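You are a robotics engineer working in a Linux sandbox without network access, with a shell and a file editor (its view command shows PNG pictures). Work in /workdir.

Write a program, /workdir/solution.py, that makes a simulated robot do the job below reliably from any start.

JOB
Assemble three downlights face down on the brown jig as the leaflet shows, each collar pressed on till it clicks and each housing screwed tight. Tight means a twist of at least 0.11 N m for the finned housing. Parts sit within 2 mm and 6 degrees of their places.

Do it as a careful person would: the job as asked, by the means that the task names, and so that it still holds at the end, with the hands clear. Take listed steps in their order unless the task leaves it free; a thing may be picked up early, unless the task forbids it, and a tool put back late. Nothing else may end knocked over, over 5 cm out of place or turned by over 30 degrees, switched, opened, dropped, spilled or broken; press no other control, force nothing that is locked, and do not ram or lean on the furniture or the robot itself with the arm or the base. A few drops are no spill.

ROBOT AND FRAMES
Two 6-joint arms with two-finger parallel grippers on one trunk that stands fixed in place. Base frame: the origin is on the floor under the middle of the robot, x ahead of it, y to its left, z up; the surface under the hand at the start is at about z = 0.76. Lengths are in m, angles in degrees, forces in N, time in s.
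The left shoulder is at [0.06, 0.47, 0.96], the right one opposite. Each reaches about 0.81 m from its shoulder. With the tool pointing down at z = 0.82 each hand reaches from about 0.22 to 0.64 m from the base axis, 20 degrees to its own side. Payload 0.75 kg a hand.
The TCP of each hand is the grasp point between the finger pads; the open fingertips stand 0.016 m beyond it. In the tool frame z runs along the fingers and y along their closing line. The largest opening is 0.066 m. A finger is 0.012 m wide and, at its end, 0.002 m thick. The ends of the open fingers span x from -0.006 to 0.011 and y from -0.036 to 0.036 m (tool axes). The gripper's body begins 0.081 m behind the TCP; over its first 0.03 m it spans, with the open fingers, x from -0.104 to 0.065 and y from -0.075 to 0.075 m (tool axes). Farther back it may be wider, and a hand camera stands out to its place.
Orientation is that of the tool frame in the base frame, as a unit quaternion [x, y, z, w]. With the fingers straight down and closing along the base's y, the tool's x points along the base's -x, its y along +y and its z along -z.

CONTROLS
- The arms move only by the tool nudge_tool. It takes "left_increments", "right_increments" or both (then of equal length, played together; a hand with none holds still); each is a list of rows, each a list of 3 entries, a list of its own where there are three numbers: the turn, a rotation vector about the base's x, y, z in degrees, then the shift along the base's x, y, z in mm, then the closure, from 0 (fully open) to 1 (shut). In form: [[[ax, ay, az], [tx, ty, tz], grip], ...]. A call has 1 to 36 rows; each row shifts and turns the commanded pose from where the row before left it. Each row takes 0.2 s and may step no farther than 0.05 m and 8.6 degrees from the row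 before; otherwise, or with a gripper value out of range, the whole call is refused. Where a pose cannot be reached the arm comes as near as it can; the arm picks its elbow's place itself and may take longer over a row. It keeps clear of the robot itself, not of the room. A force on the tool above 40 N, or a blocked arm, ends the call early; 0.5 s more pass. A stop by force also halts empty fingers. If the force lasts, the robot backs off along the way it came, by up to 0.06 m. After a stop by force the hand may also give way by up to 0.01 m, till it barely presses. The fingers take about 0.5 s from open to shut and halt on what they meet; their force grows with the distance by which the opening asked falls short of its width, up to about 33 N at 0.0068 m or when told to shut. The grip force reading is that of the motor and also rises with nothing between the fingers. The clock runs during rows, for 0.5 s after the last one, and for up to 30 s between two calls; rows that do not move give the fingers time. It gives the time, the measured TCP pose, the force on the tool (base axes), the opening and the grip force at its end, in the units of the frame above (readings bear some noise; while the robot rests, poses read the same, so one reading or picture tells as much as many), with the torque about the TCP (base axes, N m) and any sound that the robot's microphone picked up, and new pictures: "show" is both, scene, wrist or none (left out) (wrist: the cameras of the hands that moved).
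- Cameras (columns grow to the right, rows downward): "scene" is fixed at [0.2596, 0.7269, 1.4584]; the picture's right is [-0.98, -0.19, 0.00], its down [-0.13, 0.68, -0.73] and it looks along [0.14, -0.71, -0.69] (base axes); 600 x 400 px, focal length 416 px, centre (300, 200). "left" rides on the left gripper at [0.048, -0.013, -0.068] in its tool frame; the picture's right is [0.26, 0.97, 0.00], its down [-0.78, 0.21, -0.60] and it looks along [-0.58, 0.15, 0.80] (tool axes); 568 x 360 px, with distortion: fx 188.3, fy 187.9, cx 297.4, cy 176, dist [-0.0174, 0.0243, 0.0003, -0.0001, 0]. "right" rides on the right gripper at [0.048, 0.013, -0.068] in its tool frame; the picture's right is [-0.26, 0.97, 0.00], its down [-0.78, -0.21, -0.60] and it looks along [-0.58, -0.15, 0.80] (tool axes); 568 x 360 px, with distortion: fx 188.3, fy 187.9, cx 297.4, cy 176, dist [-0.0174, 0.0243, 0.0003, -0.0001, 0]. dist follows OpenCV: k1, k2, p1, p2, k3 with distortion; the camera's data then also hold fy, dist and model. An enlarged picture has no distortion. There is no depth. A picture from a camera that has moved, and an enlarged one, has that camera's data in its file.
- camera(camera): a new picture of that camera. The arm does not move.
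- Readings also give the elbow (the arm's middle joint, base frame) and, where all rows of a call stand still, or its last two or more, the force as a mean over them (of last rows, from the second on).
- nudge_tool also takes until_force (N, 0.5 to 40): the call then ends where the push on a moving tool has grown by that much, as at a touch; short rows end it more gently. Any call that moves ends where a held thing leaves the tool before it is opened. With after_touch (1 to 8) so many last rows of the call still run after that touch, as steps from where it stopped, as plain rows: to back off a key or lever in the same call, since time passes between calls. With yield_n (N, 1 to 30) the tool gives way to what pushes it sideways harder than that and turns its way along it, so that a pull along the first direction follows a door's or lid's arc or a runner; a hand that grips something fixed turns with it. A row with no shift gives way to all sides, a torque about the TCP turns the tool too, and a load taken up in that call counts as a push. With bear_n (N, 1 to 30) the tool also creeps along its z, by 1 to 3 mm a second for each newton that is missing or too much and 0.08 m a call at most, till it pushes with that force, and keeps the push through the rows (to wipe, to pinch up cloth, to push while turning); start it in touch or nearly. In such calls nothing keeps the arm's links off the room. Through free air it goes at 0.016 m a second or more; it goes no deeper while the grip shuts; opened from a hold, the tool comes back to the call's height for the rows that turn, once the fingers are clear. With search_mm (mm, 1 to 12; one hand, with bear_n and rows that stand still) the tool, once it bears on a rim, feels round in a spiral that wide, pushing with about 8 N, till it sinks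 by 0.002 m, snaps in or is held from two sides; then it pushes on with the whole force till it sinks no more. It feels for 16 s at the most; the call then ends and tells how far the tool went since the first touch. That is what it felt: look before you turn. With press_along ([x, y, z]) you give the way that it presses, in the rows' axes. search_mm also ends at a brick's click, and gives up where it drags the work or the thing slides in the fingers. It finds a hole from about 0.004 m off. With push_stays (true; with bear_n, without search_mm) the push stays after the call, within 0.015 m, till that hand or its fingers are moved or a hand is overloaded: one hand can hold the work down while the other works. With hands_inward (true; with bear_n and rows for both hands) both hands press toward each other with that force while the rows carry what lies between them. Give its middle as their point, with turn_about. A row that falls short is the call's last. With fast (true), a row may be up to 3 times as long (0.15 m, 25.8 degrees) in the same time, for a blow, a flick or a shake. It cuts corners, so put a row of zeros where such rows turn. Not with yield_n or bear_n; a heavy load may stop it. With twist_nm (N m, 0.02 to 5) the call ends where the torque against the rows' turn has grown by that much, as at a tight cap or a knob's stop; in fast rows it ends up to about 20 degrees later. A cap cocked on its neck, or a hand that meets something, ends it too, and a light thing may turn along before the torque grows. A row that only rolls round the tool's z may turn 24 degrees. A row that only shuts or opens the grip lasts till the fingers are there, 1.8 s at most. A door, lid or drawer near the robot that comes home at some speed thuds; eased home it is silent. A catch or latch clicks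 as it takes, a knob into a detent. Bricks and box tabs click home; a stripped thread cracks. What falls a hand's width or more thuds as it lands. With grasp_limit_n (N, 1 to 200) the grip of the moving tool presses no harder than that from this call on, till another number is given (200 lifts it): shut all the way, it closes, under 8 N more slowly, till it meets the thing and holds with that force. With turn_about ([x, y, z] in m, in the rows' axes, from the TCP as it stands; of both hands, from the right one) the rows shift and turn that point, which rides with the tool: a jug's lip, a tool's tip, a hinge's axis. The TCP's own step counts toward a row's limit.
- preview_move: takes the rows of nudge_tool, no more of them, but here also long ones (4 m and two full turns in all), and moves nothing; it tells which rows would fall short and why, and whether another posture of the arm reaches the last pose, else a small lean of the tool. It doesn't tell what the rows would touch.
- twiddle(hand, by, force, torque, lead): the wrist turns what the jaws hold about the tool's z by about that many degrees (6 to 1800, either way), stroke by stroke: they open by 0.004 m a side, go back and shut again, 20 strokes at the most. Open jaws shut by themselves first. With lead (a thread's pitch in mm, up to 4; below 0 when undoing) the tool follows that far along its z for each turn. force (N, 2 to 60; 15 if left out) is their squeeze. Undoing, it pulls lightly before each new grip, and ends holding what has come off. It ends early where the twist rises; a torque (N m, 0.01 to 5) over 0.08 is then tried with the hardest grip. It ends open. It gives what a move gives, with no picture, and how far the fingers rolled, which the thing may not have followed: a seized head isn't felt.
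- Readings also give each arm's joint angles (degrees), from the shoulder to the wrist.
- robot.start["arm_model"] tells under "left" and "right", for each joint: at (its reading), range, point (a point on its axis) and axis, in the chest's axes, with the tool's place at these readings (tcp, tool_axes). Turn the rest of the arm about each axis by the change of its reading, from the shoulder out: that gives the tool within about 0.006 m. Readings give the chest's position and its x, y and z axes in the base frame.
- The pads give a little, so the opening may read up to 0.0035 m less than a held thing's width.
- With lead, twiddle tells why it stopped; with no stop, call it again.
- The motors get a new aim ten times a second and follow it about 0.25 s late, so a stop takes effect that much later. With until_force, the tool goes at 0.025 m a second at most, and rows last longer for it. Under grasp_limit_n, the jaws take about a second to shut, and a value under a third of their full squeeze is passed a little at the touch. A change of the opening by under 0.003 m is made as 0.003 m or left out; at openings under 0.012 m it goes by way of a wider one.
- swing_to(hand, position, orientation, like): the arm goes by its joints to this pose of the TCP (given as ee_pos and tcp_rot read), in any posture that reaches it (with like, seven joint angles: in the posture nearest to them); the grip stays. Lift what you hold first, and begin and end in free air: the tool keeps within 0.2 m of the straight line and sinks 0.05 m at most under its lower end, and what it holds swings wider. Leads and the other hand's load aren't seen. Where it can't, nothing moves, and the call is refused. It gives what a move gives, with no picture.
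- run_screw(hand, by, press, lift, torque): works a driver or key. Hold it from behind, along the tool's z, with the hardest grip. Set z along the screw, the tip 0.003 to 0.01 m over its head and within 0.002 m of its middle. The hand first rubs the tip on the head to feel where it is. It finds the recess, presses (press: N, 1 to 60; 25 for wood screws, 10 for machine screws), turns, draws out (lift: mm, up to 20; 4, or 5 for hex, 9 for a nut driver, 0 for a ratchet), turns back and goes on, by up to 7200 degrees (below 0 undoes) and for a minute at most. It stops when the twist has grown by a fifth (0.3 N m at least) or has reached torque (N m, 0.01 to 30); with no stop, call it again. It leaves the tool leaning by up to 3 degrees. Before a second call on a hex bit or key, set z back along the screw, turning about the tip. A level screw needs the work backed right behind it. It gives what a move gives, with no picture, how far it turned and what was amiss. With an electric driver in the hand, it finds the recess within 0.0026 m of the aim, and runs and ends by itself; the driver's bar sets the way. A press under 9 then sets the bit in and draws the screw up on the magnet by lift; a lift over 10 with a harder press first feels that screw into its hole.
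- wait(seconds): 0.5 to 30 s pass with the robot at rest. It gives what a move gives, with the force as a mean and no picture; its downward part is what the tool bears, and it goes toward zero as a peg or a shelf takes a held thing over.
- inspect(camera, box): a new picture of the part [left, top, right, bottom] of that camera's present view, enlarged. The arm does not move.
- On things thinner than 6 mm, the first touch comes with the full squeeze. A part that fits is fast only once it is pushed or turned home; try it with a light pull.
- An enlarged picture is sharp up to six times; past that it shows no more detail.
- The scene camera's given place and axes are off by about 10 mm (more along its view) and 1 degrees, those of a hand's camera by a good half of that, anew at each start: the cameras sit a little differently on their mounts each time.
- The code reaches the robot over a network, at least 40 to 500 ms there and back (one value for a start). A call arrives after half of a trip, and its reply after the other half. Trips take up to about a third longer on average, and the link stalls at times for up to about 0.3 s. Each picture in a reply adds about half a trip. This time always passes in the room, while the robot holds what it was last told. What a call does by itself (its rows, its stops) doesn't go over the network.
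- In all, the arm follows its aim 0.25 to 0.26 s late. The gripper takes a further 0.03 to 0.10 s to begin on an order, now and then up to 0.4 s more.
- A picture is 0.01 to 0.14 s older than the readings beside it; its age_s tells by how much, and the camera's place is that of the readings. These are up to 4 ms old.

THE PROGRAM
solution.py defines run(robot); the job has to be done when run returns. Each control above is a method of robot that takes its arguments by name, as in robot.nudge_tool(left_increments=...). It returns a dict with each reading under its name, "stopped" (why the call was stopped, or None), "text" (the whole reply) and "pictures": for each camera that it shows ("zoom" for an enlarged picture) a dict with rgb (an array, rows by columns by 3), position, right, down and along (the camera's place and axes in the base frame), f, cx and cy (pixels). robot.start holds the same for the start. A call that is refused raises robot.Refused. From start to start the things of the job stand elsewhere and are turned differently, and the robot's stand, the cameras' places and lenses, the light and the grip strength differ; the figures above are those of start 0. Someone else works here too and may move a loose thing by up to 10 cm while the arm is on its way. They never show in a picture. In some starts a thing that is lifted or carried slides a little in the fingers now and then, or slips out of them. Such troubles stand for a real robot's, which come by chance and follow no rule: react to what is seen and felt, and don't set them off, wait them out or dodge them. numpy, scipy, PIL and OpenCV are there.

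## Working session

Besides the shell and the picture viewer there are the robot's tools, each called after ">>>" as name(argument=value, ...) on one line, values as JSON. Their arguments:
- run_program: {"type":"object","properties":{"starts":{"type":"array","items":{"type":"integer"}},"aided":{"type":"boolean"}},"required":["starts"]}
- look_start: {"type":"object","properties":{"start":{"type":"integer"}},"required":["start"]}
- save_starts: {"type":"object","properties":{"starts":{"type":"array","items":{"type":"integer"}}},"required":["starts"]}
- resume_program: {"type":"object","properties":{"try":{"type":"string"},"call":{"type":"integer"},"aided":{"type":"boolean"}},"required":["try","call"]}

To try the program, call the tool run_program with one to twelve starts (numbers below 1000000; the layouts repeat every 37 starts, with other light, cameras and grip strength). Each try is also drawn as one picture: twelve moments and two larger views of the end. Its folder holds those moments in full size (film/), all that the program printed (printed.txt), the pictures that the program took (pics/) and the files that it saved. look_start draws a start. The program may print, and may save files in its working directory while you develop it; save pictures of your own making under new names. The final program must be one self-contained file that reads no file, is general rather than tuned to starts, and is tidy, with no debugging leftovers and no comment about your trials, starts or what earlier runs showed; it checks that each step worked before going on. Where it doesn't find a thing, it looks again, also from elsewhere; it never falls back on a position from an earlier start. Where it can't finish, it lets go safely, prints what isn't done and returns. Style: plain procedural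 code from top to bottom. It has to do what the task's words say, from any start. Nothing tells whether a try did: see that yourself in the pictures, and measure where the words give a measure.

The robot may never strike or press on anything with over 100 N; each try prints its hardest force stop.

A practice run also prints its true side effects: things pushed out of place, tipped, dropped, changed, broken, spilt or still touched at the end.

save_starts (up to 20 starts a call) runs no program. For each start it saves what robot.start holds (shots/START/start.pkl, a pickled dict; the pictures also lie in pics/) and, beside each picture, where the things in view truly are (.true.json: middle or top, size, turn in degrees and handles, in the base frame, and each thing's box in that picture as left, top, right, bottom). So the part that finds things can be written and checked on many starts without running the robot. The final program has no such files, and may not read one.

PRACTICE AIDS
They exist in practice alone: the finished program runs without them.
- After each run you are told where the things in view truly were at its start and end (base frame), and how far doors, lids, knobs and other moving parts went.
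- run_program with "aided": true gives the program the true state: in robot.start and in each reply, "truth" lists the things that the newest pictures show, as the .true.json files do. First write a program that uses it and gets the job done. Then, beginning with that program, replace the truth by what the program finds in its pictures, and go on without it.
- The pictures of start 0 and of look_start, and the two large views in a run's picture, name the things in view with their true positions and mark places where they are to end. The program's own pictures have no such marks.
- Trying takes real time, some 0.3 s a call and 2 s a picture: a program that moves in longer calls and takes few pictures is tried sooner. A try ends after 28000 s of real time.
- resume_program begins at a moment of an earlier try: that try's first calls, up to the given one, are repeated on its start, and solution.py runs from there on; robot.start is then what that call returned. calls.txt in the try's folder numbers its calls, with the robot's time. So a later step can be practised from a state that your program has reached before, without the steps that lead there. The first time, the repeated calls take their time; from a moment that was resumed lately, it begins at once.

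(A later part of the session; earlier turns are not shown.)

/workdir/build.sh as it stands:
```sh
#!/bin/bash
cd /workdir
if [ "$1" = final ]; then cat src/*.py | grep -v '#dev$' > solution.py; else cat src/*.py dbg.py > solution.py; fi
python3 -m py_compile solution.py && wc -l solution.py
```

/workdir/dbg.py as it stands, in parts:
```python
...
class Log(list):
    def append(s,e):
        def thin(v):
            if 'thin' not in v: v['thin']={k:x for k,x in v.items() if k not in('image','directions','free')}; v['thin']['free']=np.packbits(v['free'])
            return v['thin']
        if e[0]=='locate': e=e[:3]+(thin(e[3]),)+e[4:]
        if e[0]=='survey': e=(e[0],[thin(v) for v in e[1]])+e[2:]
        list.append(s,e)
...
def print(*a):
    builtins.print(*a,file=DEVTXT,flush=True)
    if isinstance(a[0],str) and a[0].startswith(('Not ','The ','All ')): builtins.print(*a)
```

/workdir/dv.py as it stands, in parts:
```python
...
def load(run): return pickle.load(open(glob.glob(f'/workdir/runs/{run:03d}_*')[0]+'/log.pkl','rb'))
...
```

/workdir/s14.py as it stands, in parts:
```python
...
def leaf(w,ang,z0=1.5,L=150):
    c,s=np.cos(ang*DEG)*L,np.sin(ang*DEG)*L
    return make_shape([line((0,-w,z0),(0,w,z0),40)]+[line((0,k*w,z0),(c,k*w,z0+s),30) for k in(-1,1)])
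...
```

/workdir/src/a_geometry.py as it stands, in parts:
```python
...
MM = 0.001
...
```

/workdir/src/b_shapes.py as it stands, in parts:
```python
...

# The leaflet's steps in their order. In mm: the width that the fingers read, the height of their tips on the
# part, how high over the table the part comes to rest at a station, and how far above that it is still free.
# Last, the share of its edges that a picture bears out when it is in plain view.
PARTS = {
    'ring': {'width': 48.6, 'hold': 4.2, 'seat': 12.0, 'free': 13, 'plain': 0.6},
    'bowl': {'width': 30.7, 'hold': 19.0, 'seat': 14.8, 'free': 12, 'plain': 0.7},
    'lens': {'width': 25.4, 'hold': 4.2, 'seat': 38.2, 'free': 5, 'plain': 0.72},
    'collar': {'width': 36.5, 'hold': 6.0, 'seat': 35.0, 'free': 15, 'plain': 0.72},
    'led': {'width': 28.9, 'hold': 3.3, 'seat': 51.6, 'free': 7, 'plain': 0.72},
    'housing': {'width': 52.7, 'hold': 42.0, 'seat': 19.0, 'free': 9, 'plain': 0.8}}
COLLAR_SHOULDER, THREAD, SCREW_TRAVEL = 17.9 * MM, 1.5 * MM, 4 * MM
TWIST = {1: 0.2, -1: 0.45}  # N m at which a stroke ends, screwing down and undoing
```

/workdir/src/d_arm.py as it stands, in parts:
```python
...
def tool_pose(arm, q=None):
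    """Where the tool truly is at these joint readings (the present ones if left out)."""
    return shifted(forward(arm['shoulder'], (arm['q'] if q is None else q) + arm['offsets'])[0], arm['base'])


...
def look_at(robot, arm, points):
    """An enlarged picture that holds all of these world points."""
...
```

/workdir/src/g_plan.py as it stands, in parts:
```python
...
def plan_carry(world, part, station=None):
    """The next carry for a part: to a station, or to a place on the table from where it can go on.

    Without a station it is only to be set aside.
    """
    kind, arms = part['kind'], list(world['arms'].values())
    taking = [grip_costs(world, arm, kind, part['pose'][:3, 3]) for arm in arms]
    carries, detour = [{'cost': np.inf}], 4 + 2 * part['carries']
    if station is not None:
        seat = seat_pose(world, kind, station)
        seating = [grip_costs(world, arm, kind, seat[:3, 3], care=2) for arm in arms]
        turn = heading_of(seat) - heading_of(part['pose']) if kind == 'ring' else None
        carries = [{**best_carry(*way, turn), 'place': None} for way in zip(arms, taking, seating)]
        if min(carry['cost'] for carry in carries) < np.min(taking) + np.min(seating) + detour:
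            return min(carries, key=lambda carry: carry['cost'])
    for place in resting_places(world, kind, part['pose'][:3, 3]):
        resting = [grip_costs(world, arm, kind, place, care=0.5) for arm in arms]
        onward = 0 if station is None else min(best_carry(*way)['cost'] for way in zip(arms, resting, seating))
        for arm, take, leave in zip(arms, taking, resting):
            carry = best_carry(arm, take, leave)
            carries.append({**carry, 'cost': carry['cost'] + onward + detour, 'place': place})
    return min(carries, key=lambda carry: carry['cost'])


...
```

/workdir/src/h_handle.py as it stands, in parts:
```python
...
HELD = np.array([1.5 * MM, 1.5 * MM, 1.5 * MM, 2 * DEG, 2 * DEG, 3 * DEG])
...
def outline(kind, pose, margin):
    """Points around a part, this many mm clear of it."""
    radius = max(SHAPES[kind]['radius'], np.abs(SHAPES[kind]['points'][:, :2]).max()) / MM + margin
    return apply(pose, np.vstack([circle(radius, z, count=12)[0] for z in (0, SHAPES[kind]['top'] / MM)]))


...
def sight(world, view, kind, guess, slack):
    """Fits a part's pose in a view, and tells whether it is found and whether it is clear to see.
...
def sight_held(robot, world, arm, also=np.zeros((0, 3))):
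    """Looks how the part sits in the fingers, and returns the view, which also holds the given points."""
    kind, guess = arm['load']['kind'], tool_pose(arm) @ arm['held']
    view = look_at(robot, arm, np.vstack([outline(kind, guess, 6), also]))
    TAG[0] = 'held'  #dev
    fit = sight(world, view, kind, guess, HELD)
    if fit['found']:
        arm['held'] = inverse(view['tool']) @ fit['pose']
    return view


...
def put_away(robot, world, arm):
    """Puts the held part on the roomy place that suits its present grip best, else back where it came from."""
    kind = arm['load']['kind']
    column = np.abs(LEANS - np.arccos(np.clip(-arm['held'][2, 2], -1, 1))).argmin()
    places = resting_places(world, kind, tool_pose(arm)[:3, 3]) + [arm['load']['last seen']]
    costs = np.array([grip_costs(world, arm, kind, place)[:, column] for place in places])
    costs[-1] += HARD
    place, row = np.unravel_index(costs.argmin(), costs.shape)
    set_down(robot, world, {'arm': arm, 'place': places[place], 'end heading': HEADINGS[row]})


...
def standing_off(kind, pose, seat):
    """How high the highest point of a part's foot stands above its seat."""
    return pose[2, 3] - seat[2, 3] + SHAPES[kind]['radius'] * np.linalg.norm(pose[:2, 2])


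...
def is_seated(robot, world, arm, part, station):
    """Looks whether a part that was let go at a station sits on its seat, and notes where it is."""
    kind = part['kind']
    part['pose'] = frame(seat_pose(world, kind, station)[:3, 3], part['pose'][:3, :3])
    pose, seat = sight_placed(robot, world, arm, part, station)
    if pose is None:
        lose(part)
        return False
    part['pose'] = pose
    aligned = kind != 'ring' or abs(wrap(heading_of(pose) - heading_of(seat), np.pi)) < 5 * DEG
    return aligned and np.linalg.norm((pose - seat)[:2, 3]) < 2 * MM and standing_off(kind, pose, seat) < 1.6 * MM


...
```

```bash
cd /workdir; for r in 38 39 41 42; do python3 st.py $r; done; cat runs/0{38,39,41,42}_*/dev.txt | grep '^   after (' | head -2; cat runs/0{38,39,41,42}_*/dev.txt | grep -oP '^   after \[.*off \K\S+' | sort -n | awk '{a[NR]=$1} END{print NR, a[1],a[2],a[3],a[4],a[5],a[int(NR/2)],a[NR-2],a[NR-1],a[NR]}'
```

```text
038_start16 found 18  rin:l0d rin:l0> rin:r0d rin:l21d bow:l0dL bow:l0> bow:r0md bow:l21d len:l0md len:r0LdLPLPLP len:l21d col:r0dp col:r8dp col:r0> col:l0dp led:r0d led:l0d led:r15d hou:r15mdT906 hou:r0> hou:l0dT903 hou:r27dT905 cpu=110
038_start19 found 18  rin:l0d rin:l8d rin:l0> rin:r8dd bow:l0d bow:l8d bow:l0> bow:r0d len:l0d len:r0d len:l8d col:r0dp col:l0dp col:r21dp led:r0d led:l21d led:r15> led:l0d hou:r21dT911 hou:r0> hou:l0dT905 hou:r27mmmdT905 cpu=101
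038_start38 found 18  rin:l0d rin:l8d rin:l0> rin:r8d bow:l0d bow:l8dL bow:l0> bow:r8d len:l0dL len:r8dd len:l21d col:r8dp col:r8> col:l0dp col:r0> col:l15dp led:l0Ld led:r8d led:l15md hou:r0> hou:l15dT905 hou:r0> hou:l0dT905 hou:r15dT909 cpu=112
038_start44 found 18  rin:r0d rin:l15d rin:l0> rin:r8d len:l40>m bow:l15d bow:l0> bow:r0d bow:l0> bow:r8d len:r0d len:r8d len:r0> len:l15d col:r0dp col:r8dp col:r0> col:l15mddddp led:r0d led:r21d led:r32md hou:r15dT915 hou:r0> hou:l21mdT906 hou:r40>mmm hou:r0dT905 cpu=113
038_start50 found 18  rin:l15d rin:l8> rin:r0d rin:l8> rin:r15d bow:r8d bow:l15d bow:l0> bow:r15d len:r0d len:l15d len:r21d col:r0dp col:r15dp col:r0> col:l15dp led:r0d led:r15d led:r15> led:l15d hou:r15dT907 hou:r0> hou:l15dT903 hou:r36>m hou:r0dT903 cpu=110
038_start53 found 18  rin:l0d rin:l0> rin:r0d rin:l21d bow:l0d bow:l0> bow:r0d bow:l21d len:l0d len:r0dL len:l21md col:r0dp col:r8dp col:r0> col:l0dp led:r0d led:l0d led:r15d hou:r15dT906 hou:r0> hou:l0dT905 hou:r27dT903 cpu=103
039_start37 found 19  rin:l8d rin:l0> rin:r0d rin:l0> rin:r0d bow:l8d bow:l0> bow:r0d bow:l0> bow:r0d len:r0dL len:r0d len:r0> len:l8d col:r0dp col:r15dp col:r21Lmddp led:r27> led:r0d led:r0md led:l8d hou:r8dT903 hou:r0> hou:l8 !The part is LOST housing 0.0425 [0.31 0.! hou:l8dT907 hou:r0dT907 cpu=124
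039_start39 found 18  rin:l0d rin:l0> rin:r0d rin:l0> rin:r8d bow:l0d bow:l0> bow:r0d bow:l0>m bow:r8d len:r0d len:l0d len:r27dLd col:r0dp col:r8dp col:r0> col:l0mmdp led:r0d led:l0d led:r15d hou:r8dT908 hou:r0> hou:l0dT911 hou:r8mdT903 cpu=124
039_start40 found 18  rin:r0md rin:l15d rin:l0> rin:r8d bow:l15d bow:l0> bow:r0d bow:l21> bow:r8d len:r0dL len:r8d len:l32mLLdLLdLLPdL[4.4] len:l21LmmLd col:r0dp col:r8mdp col:r21> col:l15dp led:r0d led:r8d led:r32d hou:r8dT904 hou:r0> hou:l21mdT906 hou:r15dT904 cpu=140
039_start41 found 19  rin:r0d rin:l15d rin:l0> rin:r0d bow:l0> bow:r0d bow:l0> bow:r0d bow:l21d len:r0d len:r0d len:l21d col:r0dp col:r0dp col:r15ddp led:r0d led:r0d led:r27d hou:r0 !The part is LOST housing 0.0427 [ 0.29 -! hou:r0LdT906 hou:r15dT911 hou:r0dT906 cpu=114
039_start42 found 18  rin:l15d rin:l0> rin:r0d rin:l21> rin:r8d len:r40>m bow:l15d bow:l0> bow:r0d bow:l0> bow:r8d len:r0d len:r15d len:l15d col:r0dp col:r8dp col:r8>m col:l15dp led:r0d led:r8md led:r0> led:l15d hou:r15dT910 hou:r0> hou:l21dT905 hou:r0dT904 cpu=121
039_start43 found 18  rin:l15d rin:l0> rin:r0d rin:l15>m rin:r8d bow:r15mmmd bow:l15d bow:l0> bow:r0d len:r0d len:r15d len:l15d col:r0dp col:r15dp col:r15>m col:l15dp led:r0d led:r15d led:r0> led:l15d hou:r15LdT904 hou:r0> hou:l15dT909 hou:r32>m hou:r0dT908 cpu=128
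041_start45 found 18  rin:r8d rin:l0>m rin:r0d rin:l0> rin:r0d bow:l0> bow:r0d bow:l8> bow:r0d bow:r27d len:r0d len:r0d len:r0Ld col:r0dp col:r0dp col:r8dp led:r0d led:r0d led:r0d hou:r0dT908 hou:r0dT906 hou:r0mdT907 cpu=103
041_start46 found 18  rin:l0md rin:l8> rin:r0d rin:l21d bow:l0d bow:r15d bow:l21d len:r0dL len:r8dL len:r32>mmm len:l0d col:r0mdp col:r8dp col:r8>m col:l0dp led:r0d led:r8d led:r0>m led:l0d hou:r8dT906 hou:r0> hou:l0dT906 hou:r8mmdT907 cpu=119
041_start47 found 19  hou:r27>m rin:l0d rin:l0LP rin:l8d rin:l27d bow:l0d bow:l8d bow:l0> bow:r8d len:l0d len:l8d len:r8d col:l8dp col:r8dp col:r0> col:l0dp led:r8d led:r8> led:l15mmmmd led:r46>mmm led:l0d hou:l8dT903 hou:r0>m hou:l0dT904 hou:r8mdT904 cpu=118
041_start48 found 19  rin:l0d rin:l0LP rin:l0d rin:l0> rin:r8d bow:l0d bow:l0d bow:l0> bow:r8dd len:l0d len:l0d len:l8> len:r8md col:r8mmdp col:r0> col:l0dp col:r43>m col:l0dp led:l0d led:r8d led:r0> led:l0Ld hou:r0> hou:l0dT907 hou:r0> hou:l0LdT910 hou:r27mdT903 cpu=133
041_start49 found 18  rin:l0d rin:l0> rin:r0d rin:l21Ld bow:l0d bow:r15d bow:l0> bow:r15d len:r0md len:l0d len:r15d col:l32>m col:r0mdp col:r15dp col:r0> col:l0dp led:r0d led:r15d led:r0>m led:l0d hou:r15dT906 hou:r21> hou:l0dT903 hou:r32> hou:r0dT902 cpu=119
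041_start51 found 18  rin:l0d rin:l0> rin:r0d rin:l0> rin:r8d bow:r0d bow:l0d bow:l21d len:r0dL len:l0d len:r8dL col:r0dp col:r8mdpp col:r0>m col:l0dp led:r0d led:r8d led:r27> led:l0d hou:r8dT906 hou:r0> hou:l0dT909 hou:r32> hou:r0dT905 cpu=124
042_start52 found 19  rin:l0d rin:l0> rin:r0d rin:l21d bow:l0d bow:l0> bow:r0d bow:l21d len:r0LP len:r0dL len:l0d len:r15Lddddd col:r0dp col:r8dp col:r8>mm col:l0dp led:r0d led:r8d led:l27d hou:r8dT905 hou:r0> hou:l0mmmmdT904 hou:r27dT904 cpu=111
042_start54 found 18  rin:l0Ld rin:l8> rin:r0d rin:l0> rin:r15dd bow:l0d bow:l0>m bow:r8d bow:l21d len:r0dL len:l0d len:l21dd col:r0dp col:r8dp col:r0> col:l0dp led:r0d led:l0d led:r15d hou:r15dT907 hou:r0> hou:l0mdT905 hou:r0dT909 cpu=111
042_start55 found 19  rin:l15d rin:l8> rin:r0d rin:l0>m rin:r15d bow:l15d bow:l0>LP bow:l0> bow:r0d bow:l0> bow:r15d len:r0dL len:l15d len:r32mmmmdL col:r0dp col:r8dp col:r21> col:l15mdp led:r0d led:r8d led:r0> led:l15d hou:r15dT905 hou:r0> hou:l15dT904 hou:r27mLPdT910 cpu=120
042_start56 found 18  rin:l0d rin:l8d rin:l0> rin:r8d bow:l0d bow:l8d bow:l0> bow:r0d len:l0d len:r0d len:l8d col:r0dp col:l0dp col:r21dp led:r0d led:l21d led:r15> led:l0d hou:r21dT906 hou:r0> hou:l0dT904 hou:r27dT905 cpu=102
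042_start77 found 18  rin:r0d rin:l15d rin:l0> rin:r8d bow:l15d bow:l0> bow:r0d bow:l21> bow:r8d len:r0d len:r8d len:l32mmmmLLdLdLdLdLd len:l21d col:r0dp col:r8mdp col:r21>m col:l15dp led:r0d led:r8d led:r32d hou:r8dT904 hou:r0> hou:l21dT904 hou:r15mdT904 cpu=125
042_start80 found 18  rin:l15d rin:l0> rin:r0md rin:l15> rin:r8d bow:r15d bow:l15d bow:l0> bow:r0d len:r0dL len:r15d len:l15Ld col:r0dp col:r15dp col:r21> col:l15dp led:r0d led:r15d led:r0>m led:l15d hou:r15dT903 hou:r0> hou:l15mmdT907 hou:r32>m hou:r0dT907 cpu=116
505 -4.1 -4.1 -4.1 -4.1 -4.1 0.0 0.8 0.9 4.4
```

```bash
cd /workdir; cat runs/0{38,39,41,42}_*/dev.txt | grep -oP '^   after \[.*off \K\S+' | sort -n | uniq -c | tr '\n' ';'
python3 - <<'E'
import re
p='src/h_handle.py'; s=open(p).read()
s=s.replace("""    kind, guess = arm['load']['kind'], tool_pose(arm) @ arm['held']
    view = look_at(robot, arm, np.vstack([outline(kind, guess, 6), also]))
    TAG[0] = 'held'  #dev
    fit = sight(world, view, kind, guess, HELD)
""","""    kind = arm['load']['kind']
    view = look_at(robot, arm, np.vstack([outline(kind, tool_pose(arm) @ arm['held'], 6), also]))
    TAG[0] = 'held'  #dev
    fit = sight(world, view, kind, view['tool'] @ arm['held'], HELD)
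""")
s=s.replace("""    return aligned and np.linalg.norm((pose - seat)[:2, 3]) < 2 * MM and standing_off(kind, pose, seat) < 1.6 * MM
""","""    centred = np.linalg.norm((pose - seat)[:2, 3]) < 2 * MM
    return aligned and centred and -2.5 * MM < standing_off(kind, pose, seat) < 1.6 * MM
""")
open(p,'w').write(s)
p='src/b_shapes.py'; s=open(p).read()
old=s[s.index("# The leaflet's steps in their order."):s.index("COLLAR_SHOULDER, THREAD")]
new='''# The leaflet's steps in their order. In mm: the width that the fingers read, the height of their tips on the
# part, how high over the table the part comes to rest at a station, and how far above that it is still free.
# Then the share of its edges that a picture bears out in plain view, and how much an upright hand counts in seating it.
PARTS = {
    'ring': {'width': 48.6, 'hold': 4.2, 'seat': 12.0, 'free': 13, 'plain': 0.6, 'care': 2},
    'bowl': {'width': 30.7, 'hold': 19.0, 'seat': 14.8, 'free': 12, 'plain': 0.7, 'care': 2},
    'lens': {'width': 25.4, 'hold': 4.2, 'seat': 38.2, 'free': 5, 'plain': 0.72, 'care': 5},
    'collar': {'width': 36.5, 'hold': 6.0, 'seat': 35.0, 'free': 15, 'plain': 0.72, 'care': 2},
    'led': {'width': 28.9, 'hold': 3.3, 'seat': 51.6, 'free': 7, 'plain': 0.72, 'care': 2},
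    'housing': {'width': 52.7, 'hold': 42.0, 'seat': 19.0, 'free': 9, 'plain': 0.8, 'care': 2}}
'''
s=s.replace(old,new); open(p,'w').write(s)
p='src/g_plan.py'; s=open(p).read()
s=s.replace("seat[:3, 3], care=2) for arm in arms]","seat[:3, 3], PARTS[kind]['care']) for arm in arms]")
open(p,'w').write(s)
E
diff -r src old/src_042; ./build.sh
```

```text
      5 -4.1;     14 -4.0;     22 -3.9;     20 -3.8;      7 -3.7;      3 -3.6;      1 -3.5;      1 -0.7;      2 -0.6;     10 -0.5;     13 -0.4;     19 -0.3;     33 -0.2;     50 -0.1;     30 -0.0;     31 0.0;     65 0.1;     70 0.2;     60 0.3;     28 0.4;      8 0.5;      8 0.6;      1 0.7;      2 0.8;      1 0.9;      1 4.4;diff -r src/b_shapes.py old/src_042/b_shapes.py
98c98
< # Then the share of its edges that a picture bears out in plain view, and how much an upright hand counts in seating it.
---
> # Last, the share of its edges that a picture bears out when it is in plain view.
100,105c100,105
<     'ring': {'width': 48.6, 'hold': 4.2, 'seat': 12.0, 'free': 13, 'plain': 0.6, 'care': 2},
<     'bowl': {'width': 30.7, 'hold': 19.0, 'seat': 14.8, 'free': 12, 'plain': 0.7, 'care': 2},
<     'lens': {'width': 25.4, 'hold': 4.2, 'seat': 38.2, 'free': 5, 'plain': 0.72, 'care': 5},
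<     'collar': {'width': 36.5, 'hold': 6.0, 'seat': 35.0, 'free': 15, 'plain': 0.72, 'care': 2},
<     'led': {'width': 28.9, 'hold': 3.3, 'seat': 51.6, 'free': 7, 'plain': 0.72, 'care': 2},
<     'housing': {'width': 52.7, 'hold': 42.0, 'seat': 19.0, 'free': 9, 'plain': 0.8, 'care': 2}}
---
>     'ring': {'width': 48.6, 'hold': 4.2, 'seat': 12.0, 'free': 13, 'plain': 0.6},
>     'bowl': {'width': 30.7, 'hold': 19.0, 'seat': 14.8, 'free': 12, 'plain': 0.7},
>     'lens': {'width': 25.4, 'hold': 4.2, 'seat': 38.2, 'free': 5, 'plain': 0.72},
>     'collar': {'width': 36.5, 'hold': 6.0, 'seat': 35.0, 'free': 15, 'plain': 0.72},
>     'led': {'width': 28.9, 'hold': 3.3, 'seat': 51.6, 'free': 7, 'plain': 0.72},
>     'housing': {'width': 52.7, 'hold': 42.0, 'seat': 19.0, 'free': 9, 'plain': 0.8}}
diff -r src/g_plan.py old/src_042/g_plan.py
133c133
<         seating = [grip_costs(world, arm, kind, seat[:3, 3], PARTS[kind]['care']) for arm in arms]
---
>         seating = [grip_costs(world, arm, kind, seat[:3, 3], care=2) for arm in arms]
diff -r src/h_handle.py old/src_042/h_handle.py
145,146c145,146
<     kind = arm['load']['kind']
<     view = look_at(robot, arm, np.vstack([outline(kind, tool_pose(arm) @ arm['held'], 6), also]))
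---
>     kind, guess = arm['load']['kind'], tool_pose(arm) @ arm['held']
>     view = look_at(robot, arm, np.vstack([outline(kind, guess, 6), also]))
148c148
<     fit = sight(world, view, kind, view['tool'] @ arm['held'], HELD)
---
>     fit = sight(world, view, kind, guess, HELD)
284,285c284
<     centred = np.linalg.norm((pose - seat)[:2, 3]) < 2 * MM
<     return aligned and centred and -2.5 * MM < standing_off(kind, pose, seat) < 1.6 * MM
---
>     return aligned and np.linalg.norm((pose - seat)[:2, 3]) < 2 * MM and standing_off(kind, pose, seat) < 1.6 * MM
1620 solution.py
```

>>> run_program(starts=[114,92,76,89,75,91], aided=true)

```text
start 114: the program ran to its end; ended at 1416 s after 729 calls; force stops 0; side effects: none; picture: runs/044_start114/film.png
truly, at the start (base frame, m): trim ring middle [0.317, 0.157, 0.766], turned 82.0 degrees; small bowl middle [0.536, 0.165, 0.773], turned -80.0 degrees; spot lens middle [0.4, -0.121, 0.765], turned -166.0 degrees; led module middle [0.665, -0.129, 0.765], turned -8.0 degrees; trim ring middle [0.33, 0.035, 0.766], turned -166.0 degrees; small bowl middle [0.605, 0.163, 0.773], turned 84.0 degrees; spot lens middle [0.299, -0.225, 0.765], turned 174.0 degrees; led module middle [0.513, -0.297, 0.765], turned 75.0 degrees; trim ring middle [0.573, 0.265, 0.766], turned -173.0 degrees; small bowl middle [0.466, 0.353, 0.773], turned 76.0 degrees; led module middle [0.596, -0.402, 0.765], turned -141.0 degrees; small collar middle [0.327, -0.338, 0.771], turned 119.0 degrees; finned housing middle [0.673, -0.47, 0.791], turned -33.0 degrees; small collar middle [0.64, -0.205, 0.771], turned -4.0 degrees; finned housing middle [0.43, -0.451, 0.791], turned -73.0 degrees; small collar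 middle [0.394, -0.216, 0.771], turned -23.0 degrees
truly, at the end (base frame, m): trim ring middle [0.52, -0.075, 0.778], turned 90.0 degrees; small bowl middle [0.52, -0.075, 0.788], turned -126.0 degrees; spot lens middle [0.52, -0.19, 0.804], turned 171.0 degrees; trim ring middle [0.52, -0.19, 0.778], turned -89.0 degrees; small bowl middle [0.52, 0.039, 0.788], turned 77.0 degrees; spot lens middle [0.521, -0.075, 0.804], turned 122.0 degrees; led module middle [0.52, -0.191, 0.817], turned 83.0 degrees; trim ring middle [0.52, 0.039, 0.778], turned 90.0 degrees; small bowl middle [0.52, -0.19, 0.788], turned 3.0 degrees; led module middle [0.521, -0.075, 0.817], turned -115.0 degrees; small collar middle [0.52, -0.075, 0.805], turned -156.0 degrees; finned housing middle [0.52, -0.19, 0.806], turned 178.0 degrees; finned housing middle [0.52, 0.039, 0.806], turned -172.0 degrees; small collar middle [0.52, -0.19, 0.805], turned -35.0 degrees; finned housing middle [0.52, -0.075, 0.806], turned -179.0 degrees; wide downlight housing middle [0.709, 0.522, 0.777], turned -90.0 degrees
All three downlights are assembled.

start 92: the program ran to its end; ended at 1566 s after 720 calls; force stops 0; side effects: none; picture: runs/044_start92/film.png
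truly, at the start (base frame, m): trim ring middle [0.419, 0.065, 0.766], turned 120.0 degrees; small bowl middle [0.31, 0.242, 0.773], turned 137.0 degrees; led module middle [0.33, -0.083, 0.765], turned -137.0 degrees; trim ring middle [0.421, 0.235, 0.766], turned 124.0 degrees; small bowl middle [0.656, 0.318, 0.773], turned 18.0 degrees; spot lens middle [0.315, 0.032, 0.765], turned -95.0 degrees; led module middle [0.429, -0.152, 0.765], turned 12.0 degrees; trim ring middle [0.559, 0.197, 0.766], turned -110.0 degrees; small bowl middle [0.426, 0.38, 0.773], turned 113.0 degrees; led module middle [0.579, -0.475, 0.765], turned -53.0 degrees; small collar middle [0.325, -0.281, 0.771], turned 81.0 degrees; finned housing middle [0.326, -0.179, 0.791], turned -119.0 degrees; small collar middle [0.515, -0.338, 0.771], turned 141.0 degrees; finned housing middle [0.63, -0.301, 0.791], turned 84.0 degrees; small collar middle [0.64, -0.199, 0.771], turned 167.0 degrees; finned housing middle [0.713, -0.367, 0.791], turned 169.0 degrees
truly, at the end (base frame, m): trim ring middle [0.52, 0.04, 0.778], turned 90.0 degrees; small bowl middle [0.52, -0.075, 0.788], turned 107.0 degrees; led module middle [0.52, 0.04, 0.817], turned -119.0 degrees; trim ring middle [0.52, -0.19, 0.778], turned 89.0 degrees; small bowl middle [0.52, 0.04, 0.788], turned -3.0 degrees; spot lens middle [0.519, -0.19, 0.804], turned -128.0 degrees; led module middle [0.519, -0.075, 0.817], turned 31.0 degrees; trim ring middle [0.52, -0.076, 0.778], turned -91.0 degrees; small bowl middle [0.52, -0.19, 0.788], turned 40.0 degrees; finned housing middle [0.52, 0.04, 0.806], turned 91.0 degrees; small collar middle [0.52, -0.075, 0.805], turned 170.0 degrees; finned housing middle [0.52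, -0.076, 0.806], turned -67.0 degrees; small collar middle [0.52, 0.04, 0.805], turned -138.0 degrees; finned housing middle [0.52, -0.19, 0.806], turned -12.0 degrees; wide downlight housing middle [0.709, 0.522, 0.777], turned -90.0 degrees
All three downlights are assembled.

start 76: the program ran to its end; ended at 1514 s after 700 calls; force stops 0; side effects: none; picture: runs/044_start76/film.png
truly, at the start (base frame, m): trim ring middle [0.297, 0.233, 0.766], turned -108.0 degrees; small bowl middle [0.378, 0.369, 0.773], turned -54.0 degrees; led module middle [0.353, -0.142, 0.765], turned 145.0 degrees; trim ring middle [0.418, 0.269, 0.766], turned -97.0 degrees; small bowl middle [0.352, 0.452, 0.773], turned -126.0 degrees; spot lens middle [0.449, 0.375, 0.765], turned 91.0 degrees; led module middle [0.291, -0.459, 0.765], turned -120.0 degrees; trim ring middle [0.528, 0.239, 0.766], turned 177.0 degrees; small bowl middle [0.49, 0.441, 0.773], turned -81.0 degrees; spot lens middle [0.336, -0.07, 0.765], turned 12.0 degrees; led module middle [0.311, 0.037, 0.765], turned -94.0 degrees; small collar middle [0.598, -0.306, 0.771], turned 112.0 degrees; finned housing middle [0.378, -0.314, 0.791], turned -1.0 degrees; small collar middle [0.353, -0.241, 0.771], turned 40.0 degrees; finned housing middle [0.51, -0.368, 0.791], turned -74.0 degrees; small collar middle [0.484, -0.271, 0.771], turned -20.0 degrees
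truly, at the end (base frame, m): trim ring middle [0.47, 0.09, 0.778], turned -89.0 degrees; small bowl middle [0.47, -0.025, 0.788], turned -159.0 degrees; led module middle [0.47, -0.141, 0.817], turned 133.0 degrees; trim ring middle [0.47, -0.141, 0.778], turned -89.0 degrees; small bowl middle [0.47, 0.09, 0.788], turned -163.0 degrees; trim ring middle [0.471, -0.025, 0.778], turned 90.0 degrees; spot lens middle [0.47, -0.14, 0.804], turned -10.0 degrees; led module middle [0.471, 0.09, 0.817], turned -71.0 degrees; finned housing middle [0.47, 0.09, 0.806], turned -133.0 degrees; small collar middle [0.47, 0.09, 0.805], turned 62.0 degrees; finned housing middle [0.471, -0.025, 0.806], turned 145.0 degrees; small collar middle [0.47, -0.14, 0.805], turned -12.0 degrees; finned housing middle [0.47, -0.141, 0.806], turned 34.0 degrees; wide downlight housing middle [0.659, 0.572, 0.777], turned -90.0 degrees
All three downlights are assembled.

start 89: the program ran to its end; ended at 1365 s after 676 calls; force stops 0; side effects: none; picture: runs/044_start89/film.png
truly, at the start (base frame, m): trim ring middle [0.289, 0.279, 0.766], turned 74.0 degrees; small bowl middle [0.296, 0.081, 0.773], turned 134.0 degrees; led module middle [0.552, -0.006, 0.765], turned 39.0 degrees; trim ring middle [0.412, 0.255, 0.766], turned -102.0 degrees; small bowl middle [0.425, 0.366, 0.773], turned -161.0 degrees; spot lens middle [0.382, 0.054, 0.765], turned -64.0 degrees; led module middle [0.367, -0.06, 0.765], turned 172.0 degrees; trim ring middle [0.563, 0.266, 0.766], turned -89.0 degrees; small bowl middle [0.573, 0.383, 0.773], turned -26.0 degrees; led module middle [0.43, -0.274, 0.765], turned -158.0 degrees; small collar middle [0.549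, -0.166, 0.771], turned -20.0 degrees; finned housing middle [0.289, -0.4, 0.791], turned 50.0 degrees; small collar middle [0.595, -0.317, 0.771], turned 66.0 degrees; finned housing middle [0.388, -0.356, 0.791], turned -172.0 degrees; small collar middle [0.499, -0.25, 0.771], turned -84.0 degrees; finned housing middle [0.636, -0.139, 0.791], turned -79.0 degrees
truly, at the end (base frame, m): trim ring middle [0.47, -0.139, 0.778], turned 90.0 degrees; small bowl middle [0.47, 0.09, 0.788], turned 154.0 degrees; trim ring middle [0.47, 0.091, 0.778], turned -90.0 degrees; small bowl middle [0.47, -0.025, 0.788], turned -140.0 degrees; spot lens middle [0.47, -0.024, 0.804], turned -43.0 degrees; led module middle [0.47, -0.14, 0.817], turned 164.0 degrees; trim ring middle [0.47, -0.026, 0.778], turned -89.0 degrees; small bowl middle [0.47, -0.14, 0.788], turned -103.0 degrees; small collar middle [0.47, 0.09, 0.805], turned 50.0 degrees; finned housing middle [0.47, 0.091, 0.806], turned -51.0 degrees; finned housing middle [0.47, -0.026, 0.806], turned 48.0 degrees; small collar middle [0.47, -0.025, 0.805], turned -56.0 degrees; finned housing middle [0.47, -0.139, 0.806], turned 81.0 degrees; wide downlight housing middle [0.659, 0.572, 0.777], turned -90.0 degrees
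All three downlights are assembled.

start 75: the program ran to its end; ended at 1297 s after 687 calls; force stops 0; side effects: none; picture: runs/044_start75/film.png
truly, at the start (base frame, m): trim ring middle [0.396, 0.292, 0.766], turned 11.0 degrees; small bowl middle [0.243, 0.426, 0.773], turned 171.0 degrees; spot lens middle [0.333, 0.379, 0.765], turned 161.0 degrees; led module middle [0.384, -0.048, 0.765], turned 56.0 degrees; trim ring middle [0.463, 0.541, 0.766], turned 159.0 degrees; small bowl middle [0.417, 0.404, 0.773], turned 134.0 degrees; spot lens middle [0.373, -0.105, 0.765], turned -42.0 degrees; led module middle [0.253, 0.008, 0.765], turned 134.0 degrees; trim ring middle [0.555, 0.239, 0.766], turned 80.0 degrees; small bowl middle [0.575, 0.381, 0.773], turned -144.0 degrees; led module middle [0.449, -0.236, 0.765], turned 102.0 degrees; small collar middle [0.502, -0.333, 0.771], turned -3.0 degrees; finned housing middle [0.268, -0.299, 0.791], turned -177.0 degrees; small collar middle [0.35, -0.171, 0.771], turned 174.0 degrees; finned housing middle [0.417, -0.359, 0.791], turned -86.0 degrees; small collar middle [0.362, -0.252, 0.771], turned -175.0 degrees
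truly, at the end (base frame, m): trim ring middle [0.47, -0.09, 0.778], turned -89.0 degrees; small bowl middle [0.47, -0.09, 0.788], turned 101.0 degrees; led module middle [0.47, 0.026, 0.817], turned 23.0 degrees; trim ring middle [0.47, 0.14, 0.778], turned 91.0 degrees; small bowl middle [0.47, 0.025, 0.788], turned 93.0 degrees; spot lens middle [0.469, -0.091, 0.804], turned -53.0 degrees; trim ring middle [0.47, 0.025, 0.778], turned 90.0 degrees; small bowl middle [0.47, 0.14, 0.788], turned -173.0 degrees; led module middle [0.47, -0.089, 0.817], turned 112.0 degrees; small collar middle [0.47, -0.09, 0.805], turned 16.0 degrees; finned housing middle [0.47, 0.025, 0.806], turned 53.0 degrees; small collar middle [0.47, 0.025, 0.805], turned -157.0 degrees; finned housing middle [0.47, 0.14, 0.806], turned 177.0 degrees; small collar middle [0.47, 0.14, 0.805], turned -136.0 degrees; finned housing middle [0.47, -0.09, 0.806], turned 172.0 degrees; wide downlight housing middle [0.659, 0.622, 0.777], turned -90.0 degrees
All three downlights are assembled.

start 91: the program ran to its end; ended at 1523 s after 682 calls; force stops 0; side effects: none; picture: runs/044_start91/film.png
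truly, at the start (base frame, m): trim ring middle [0.294, 0.285, 0.766], turned -90.0 degrees; small bowl middle [0.296, 0.471, 0.773], turned -84.0 degrees; spot lens middle [0.301, 0.014, 0.765], turned -56.0 degrees; led module middle [0.573, -0.215, 0.765], turned -122.0 degrees; trim ring middle [0.414, 0.263, 0.766], turned -74.0 degrees; small bowl middle [0.295, 0.381, 0.773], turned 43.0 degrees; led module middle [0.239, 0.092, 0.765], turned 72.0 degrees; trim ring middle [0.537, 0.246, 0.766], turned -85.0 degrees; small bowl middle [0.442, 0.417, 0.773], turned 30.0 degrees; spot lens middle [0.336, 0.166, 0.765], turned 141.0 degrees; led module middle [0.374, -0.212, 0.765], turned 158.0 degrees; small collar middle [0.252, -0.174, 0.771], turned 17.0 degrees; finned housing middle [0.302, -0.387, 0.791], turned 96.0 degrees; small collar middle [0.477, -0.354, 0.771], turned 43.0 degrees; finned housing middle [0.394, -0.309, 0.791], turned -80.0 degrees; small collar middle [0.522, -0.272, 0.771], turned 173.0 degrees
truly, at the end (base frame, m): trim ring middle [0.47, -0.025, 0.778], turned -90.0 degrees; small bowl middle [0.47, -0.025, 0.788], turned 156.0 degrees; spot lens middle [0.47, -0.139, 0.804], turned -76.0 degrees; trim ring middle [0.47, 0.091, 0.778], turned -90.0 degrees; small bowl middle [0.47, -0.14, 0.788], turned -7.0 degrees; led module middle [0.471, 0.09, 0.817], turned 91.0 degrees; trim ring middle [0.47, -0.139, 0.778], turned -89.0 degrees; small bowl middle [0.47, 0.09, 0.788], turned -3.0 degrees; led module middle [0.47, -0.14, 0.817], turned 157.0 degrees; finned housing middle [0.47, 0.091, 0.806], turned -24.0 degrees; small collar middle [0.47, -0.025, 0.805], turned 70.0 degrees; finned housing middle [0.47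, -0.139, 0.806], turned 110.0 degrees; small collar middle [0.47, -0.14, 0.805], turned -167.0 degrees; finned housing middle [0.47, -0.025, 0.806], turned -149.0 degrees; wide downlight housing middle [0.659, 0.572, 0.777], turned -90.0 degrees
All three downlights are assembled.
```

```bash
cd /workdir; python3 st.py 44; cp -r src old/src_044; ls runs/044_start114 runs/044_start114/film
```

```text
044_start114 found 18  rin:r0d rin:l21d rin:l0> rin:r8d bow:l0> bow:r0md bow:l21dd bow:l8> bow:r8d len:r0mdL len:r8d len:l32>mm len:l15d col:r0mdp col:r8dp col:r21> col:l21ddp led:r0d led:r8d led:r32mmmmd hou:r8dT902 hou:r0> hou:l21ddT905 hou:r15mmmmdT905 cpu=129
044_start75 found 18  rin:l0d rin:l8d rin:l0> rin:r8d bow:l0dL bow:l8d bow:l0> bow:r8d len:l0d len:r0d len:l21d col:r8dp col:r8> col:l0dp col:r0> col:l8dp led:l0Ld led:r8d led:l15d hou:r0>m hou:l15dT906 hou:r0>m hou:l0mLdT906 hou:r15dT907 cpu=133
044_start76 found 19  rin:l0LP rin:l0d rin:l0> rin:r0d rin:l0> rin:r8d bow:l0d bow:l0> bow:r0d bow:l21d len:r0d len:l0d len:r27> len:r8d col:r0dp col:r8dp col:r0> col:l0dp led:r0d led:l0d led:r15d hou:r8dT906 hou:r0> hou:l0mdT904 hou:r8mdT903 cpu=124
044_start89 found 19  rin:l0d rin:l0>LP rin:l0> rin:r0d rin:l21d bow:l0d bow:l0> bow:r0d bow:l21ddd len:r0d len:l0d len:r15d col:r0dp col:r8dp col:r8> col:l0dp led:r0d led:r8d led:l27d hou:r8dT909 hou:r0> hou:l0dT904 hou:r27dT907 cpu=122
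044_start91 found 18  rin:l0d rin:l8> rin:r0d rin:l0> rin:r15d bow:l0d bow:l0> bow:r8d bow:l21d len:r0d len:l0d len:l21> len:r8d col:r0dp col:r8dp col:r0> col:l0dp led:r0d led:l0d led:r15d hou:r15dT905 hou:r0> hou:l0dT903 hou:r0dT908 cpu=121
044_start92 found 19  rin:l15d rin:l8> rin:r0d rin:l0> rin:r15d bow:l15d bow:l0> bow:r0d bow:l0> bow:r15d len:r0d len:l15Ld len:r36> len:r8dL col:r0dp col:r8dp col:r21> col:l15dp led:r0d led:r15d led:l15d hou:r15dT904 hou:r0>LP hou:r0> hou:l15mmdT906 hou:r27dT906 cpu=128
runs/044_start114:
calls.txt
dev.txt
film
film.png
log.pkl
pics
printed.txt
solution.py

runs/044_start114/film:
00_0s.png
01_40s.png
02_92s.png
03_132s.png
04_224s.png
05_345s.png
06_481s.png
07_742s.png
08_868s.png
09_1017s.png
10_1256s.png
11_1416s.png
```

View /workdir/runs/044_start114/film.png

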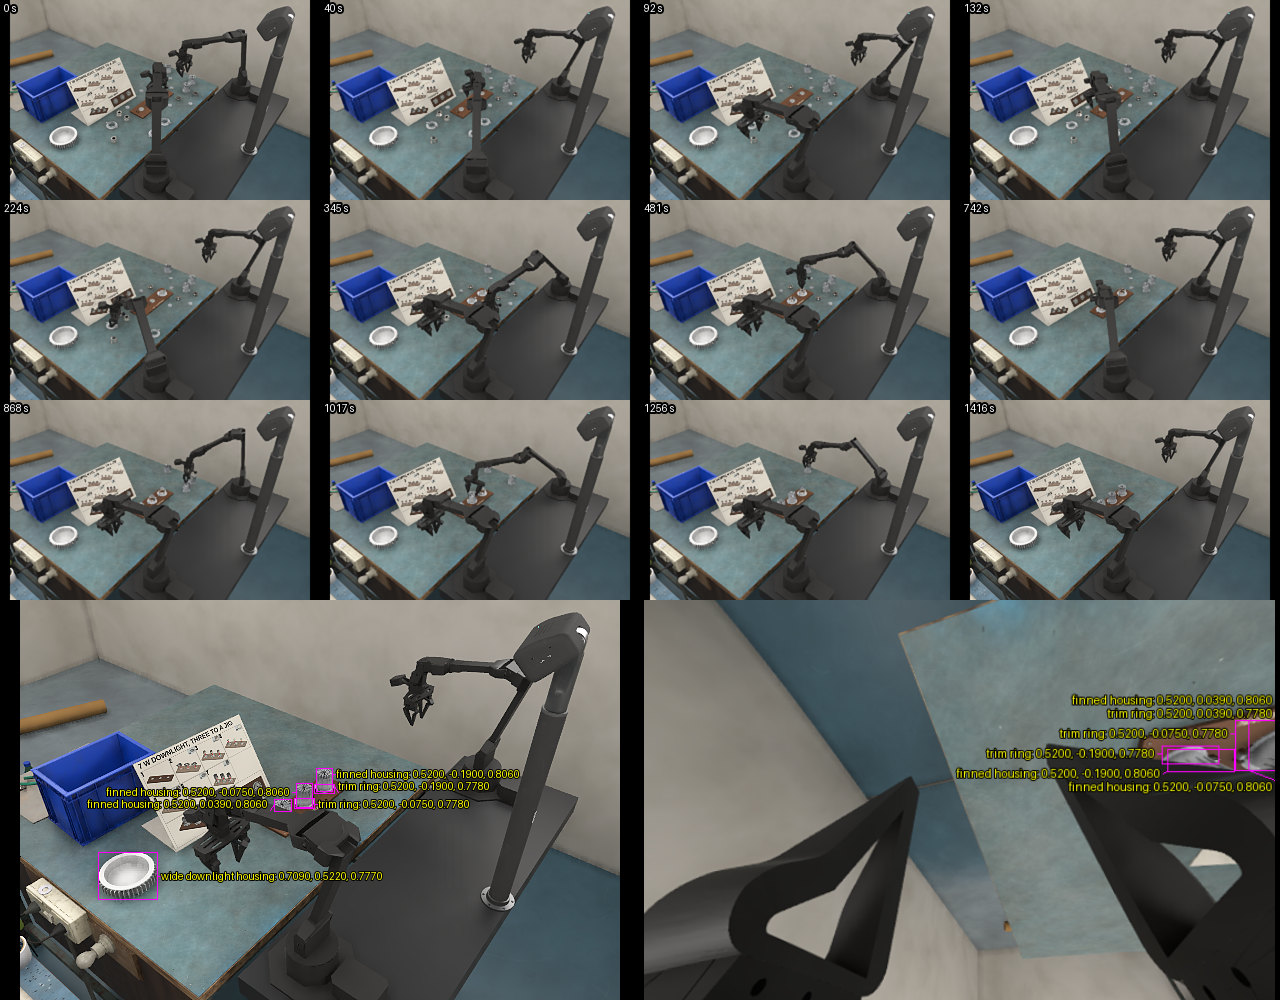

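```bash
cd /workdir; ls v | grep -i -E 'leaf|lf' | head; ls -t v | head -20; ls runs | head -20
```

```text
a.png
b.png
s1.png
002_start15
003_start15
004_start15
005_start15
006_start15
007_start15
008_start15
009_start15
010_start15
011_start15
012_start15
013_start15
014_start15
015_start15
016_start15
017_start15
018_start15
019_start15
020_start15
021_start15
```

```bash
cd /workdir; python3 - <<'E'
import pickle,cv2,numpy as np
L=pickle.load(open('runs/044_start76/log.pkl','rb'))
S=[e for e in L if e[0]=='survey'][0]
views=S[1]
print(len(views),views[0]['rgb'].shape)
# montage of far views
sel=[v for v in views if v['camera'][0,3]>0.42]
ims=[cv2.resize(v['rgb'],None,fx=0.75,fy=0.75) for v in sel][:12]
while len(ims)%3: ims.append(np.zeros_like(ims[0]))
m=np.vstack([np.hstack(ims[i:i+3]) for i in range(0,len(ims),3)])
cv2.imwrite('v/leaf.png',m[...,::-1]); print(m.shape)
E
ls runs | tail -8; ls runs/001* 2>/dev/null | head
```

```text
24 (357, 568, 3)
(1072, 1278, 3)
043_start55
043_start77
044_start114
044_start75
044_start76
044_start89
044_start91
044_start92
```

View /workdir/v/leaf.png

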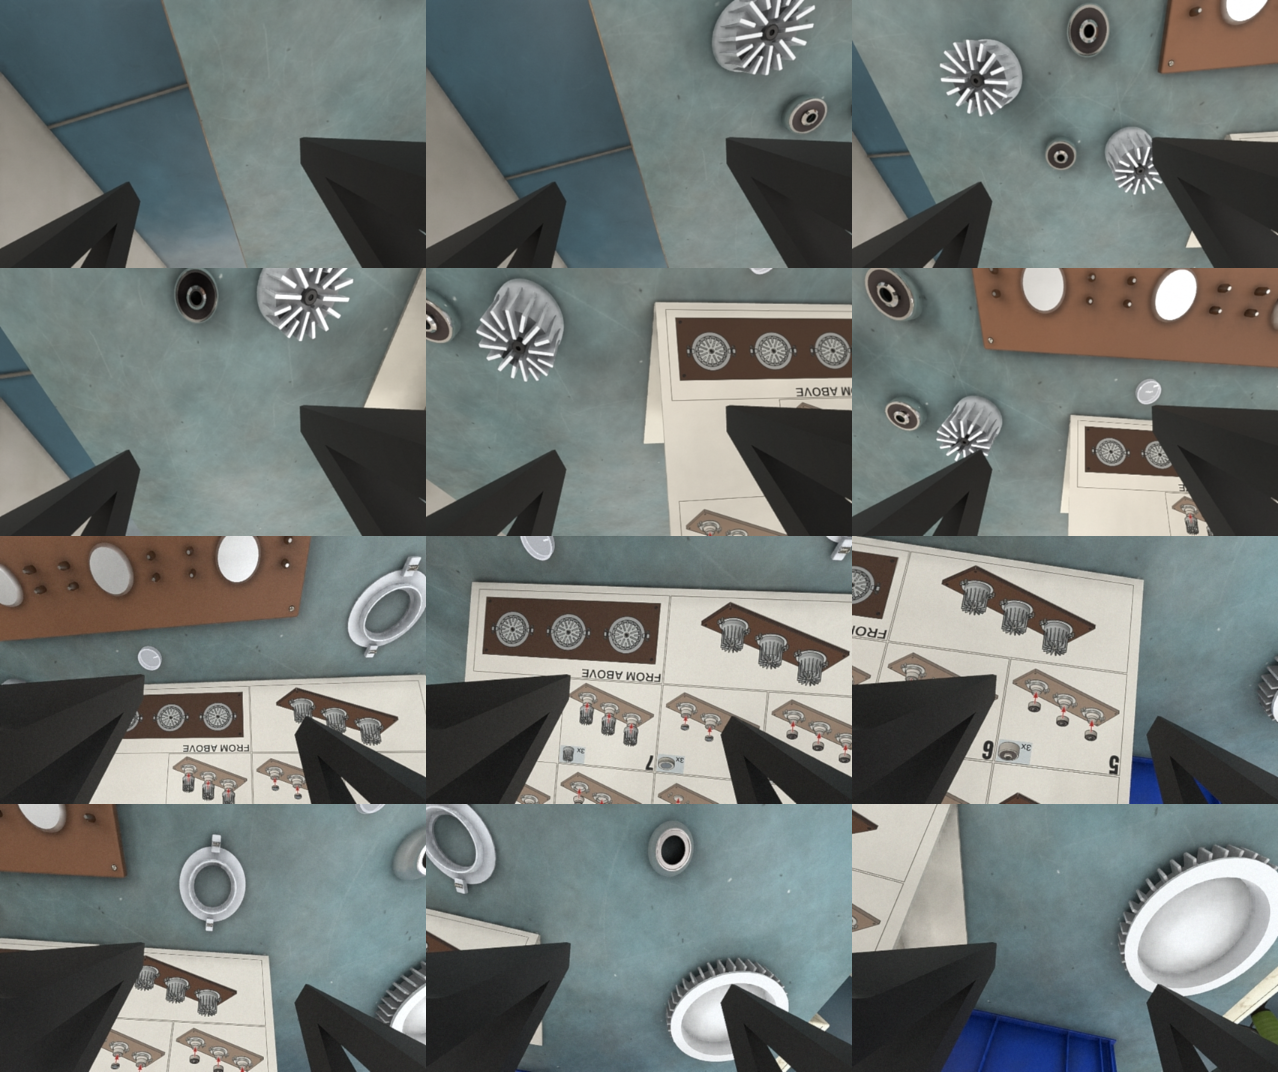

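```bash
cd /workdir; ./build.sh final; awk 'length>120' solution.py | wc -l; grep -n -E 'LOG|TAG|TRUTH|CLOCK|truth|#dev|open\(|pickle|WORLD' solution.py; python3 -m pyflakes solution.py 2>/dev/null; grep -n '#' solution.py | grep -v -- '-----'; grep -n 'print(' solution.py; cp solution.py old/final_a.py
```

```text
1541 solution.py
0
11:AHEAD = np.array([0.48, 0.0, TABLE])  # the middle of the hands' common reach, where a search begins
201:# The leaflet's steps in their order. In mm: the width that the fingers read, the height of their tips on the
202:# part, how high over the table the part comes to rest at a station, and how far above that it is still free.
203:# Then the share of its edges that a picture bears out in plain view, and how much an upright hand counts in seating it.
212:TWIST = {1: 0.2, -1: 0.45}  # N m at which a stroke ends, screwing down and undoing
350:SAG = np.array([0.0, 2.3, 1.27, 3.1, 2.0, 0.0]) * DEG  # per metre of a joint's lever
593:CALIBRATION_VIEWS = (  # station (1 is the one nearest to the arm), heading from the radial, lean, tip height
716:# A kind's edges may also be found on the kinds before it, so those are told first. With the least score.
876:HARD, BLOCKED = 14, 100  # costs of a grip that is better avoided, and of one that touches something
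1539:        except Exception as error:  # whatever ends the work, the hands still have to let go and come clear
1526:            print(f'Not done: {missing} of 3 of the kind "{kind}" not fitted.')
1528:        print('All three downlights are assembled.')
1540:            print('The work was broken off:', repr(error))
```

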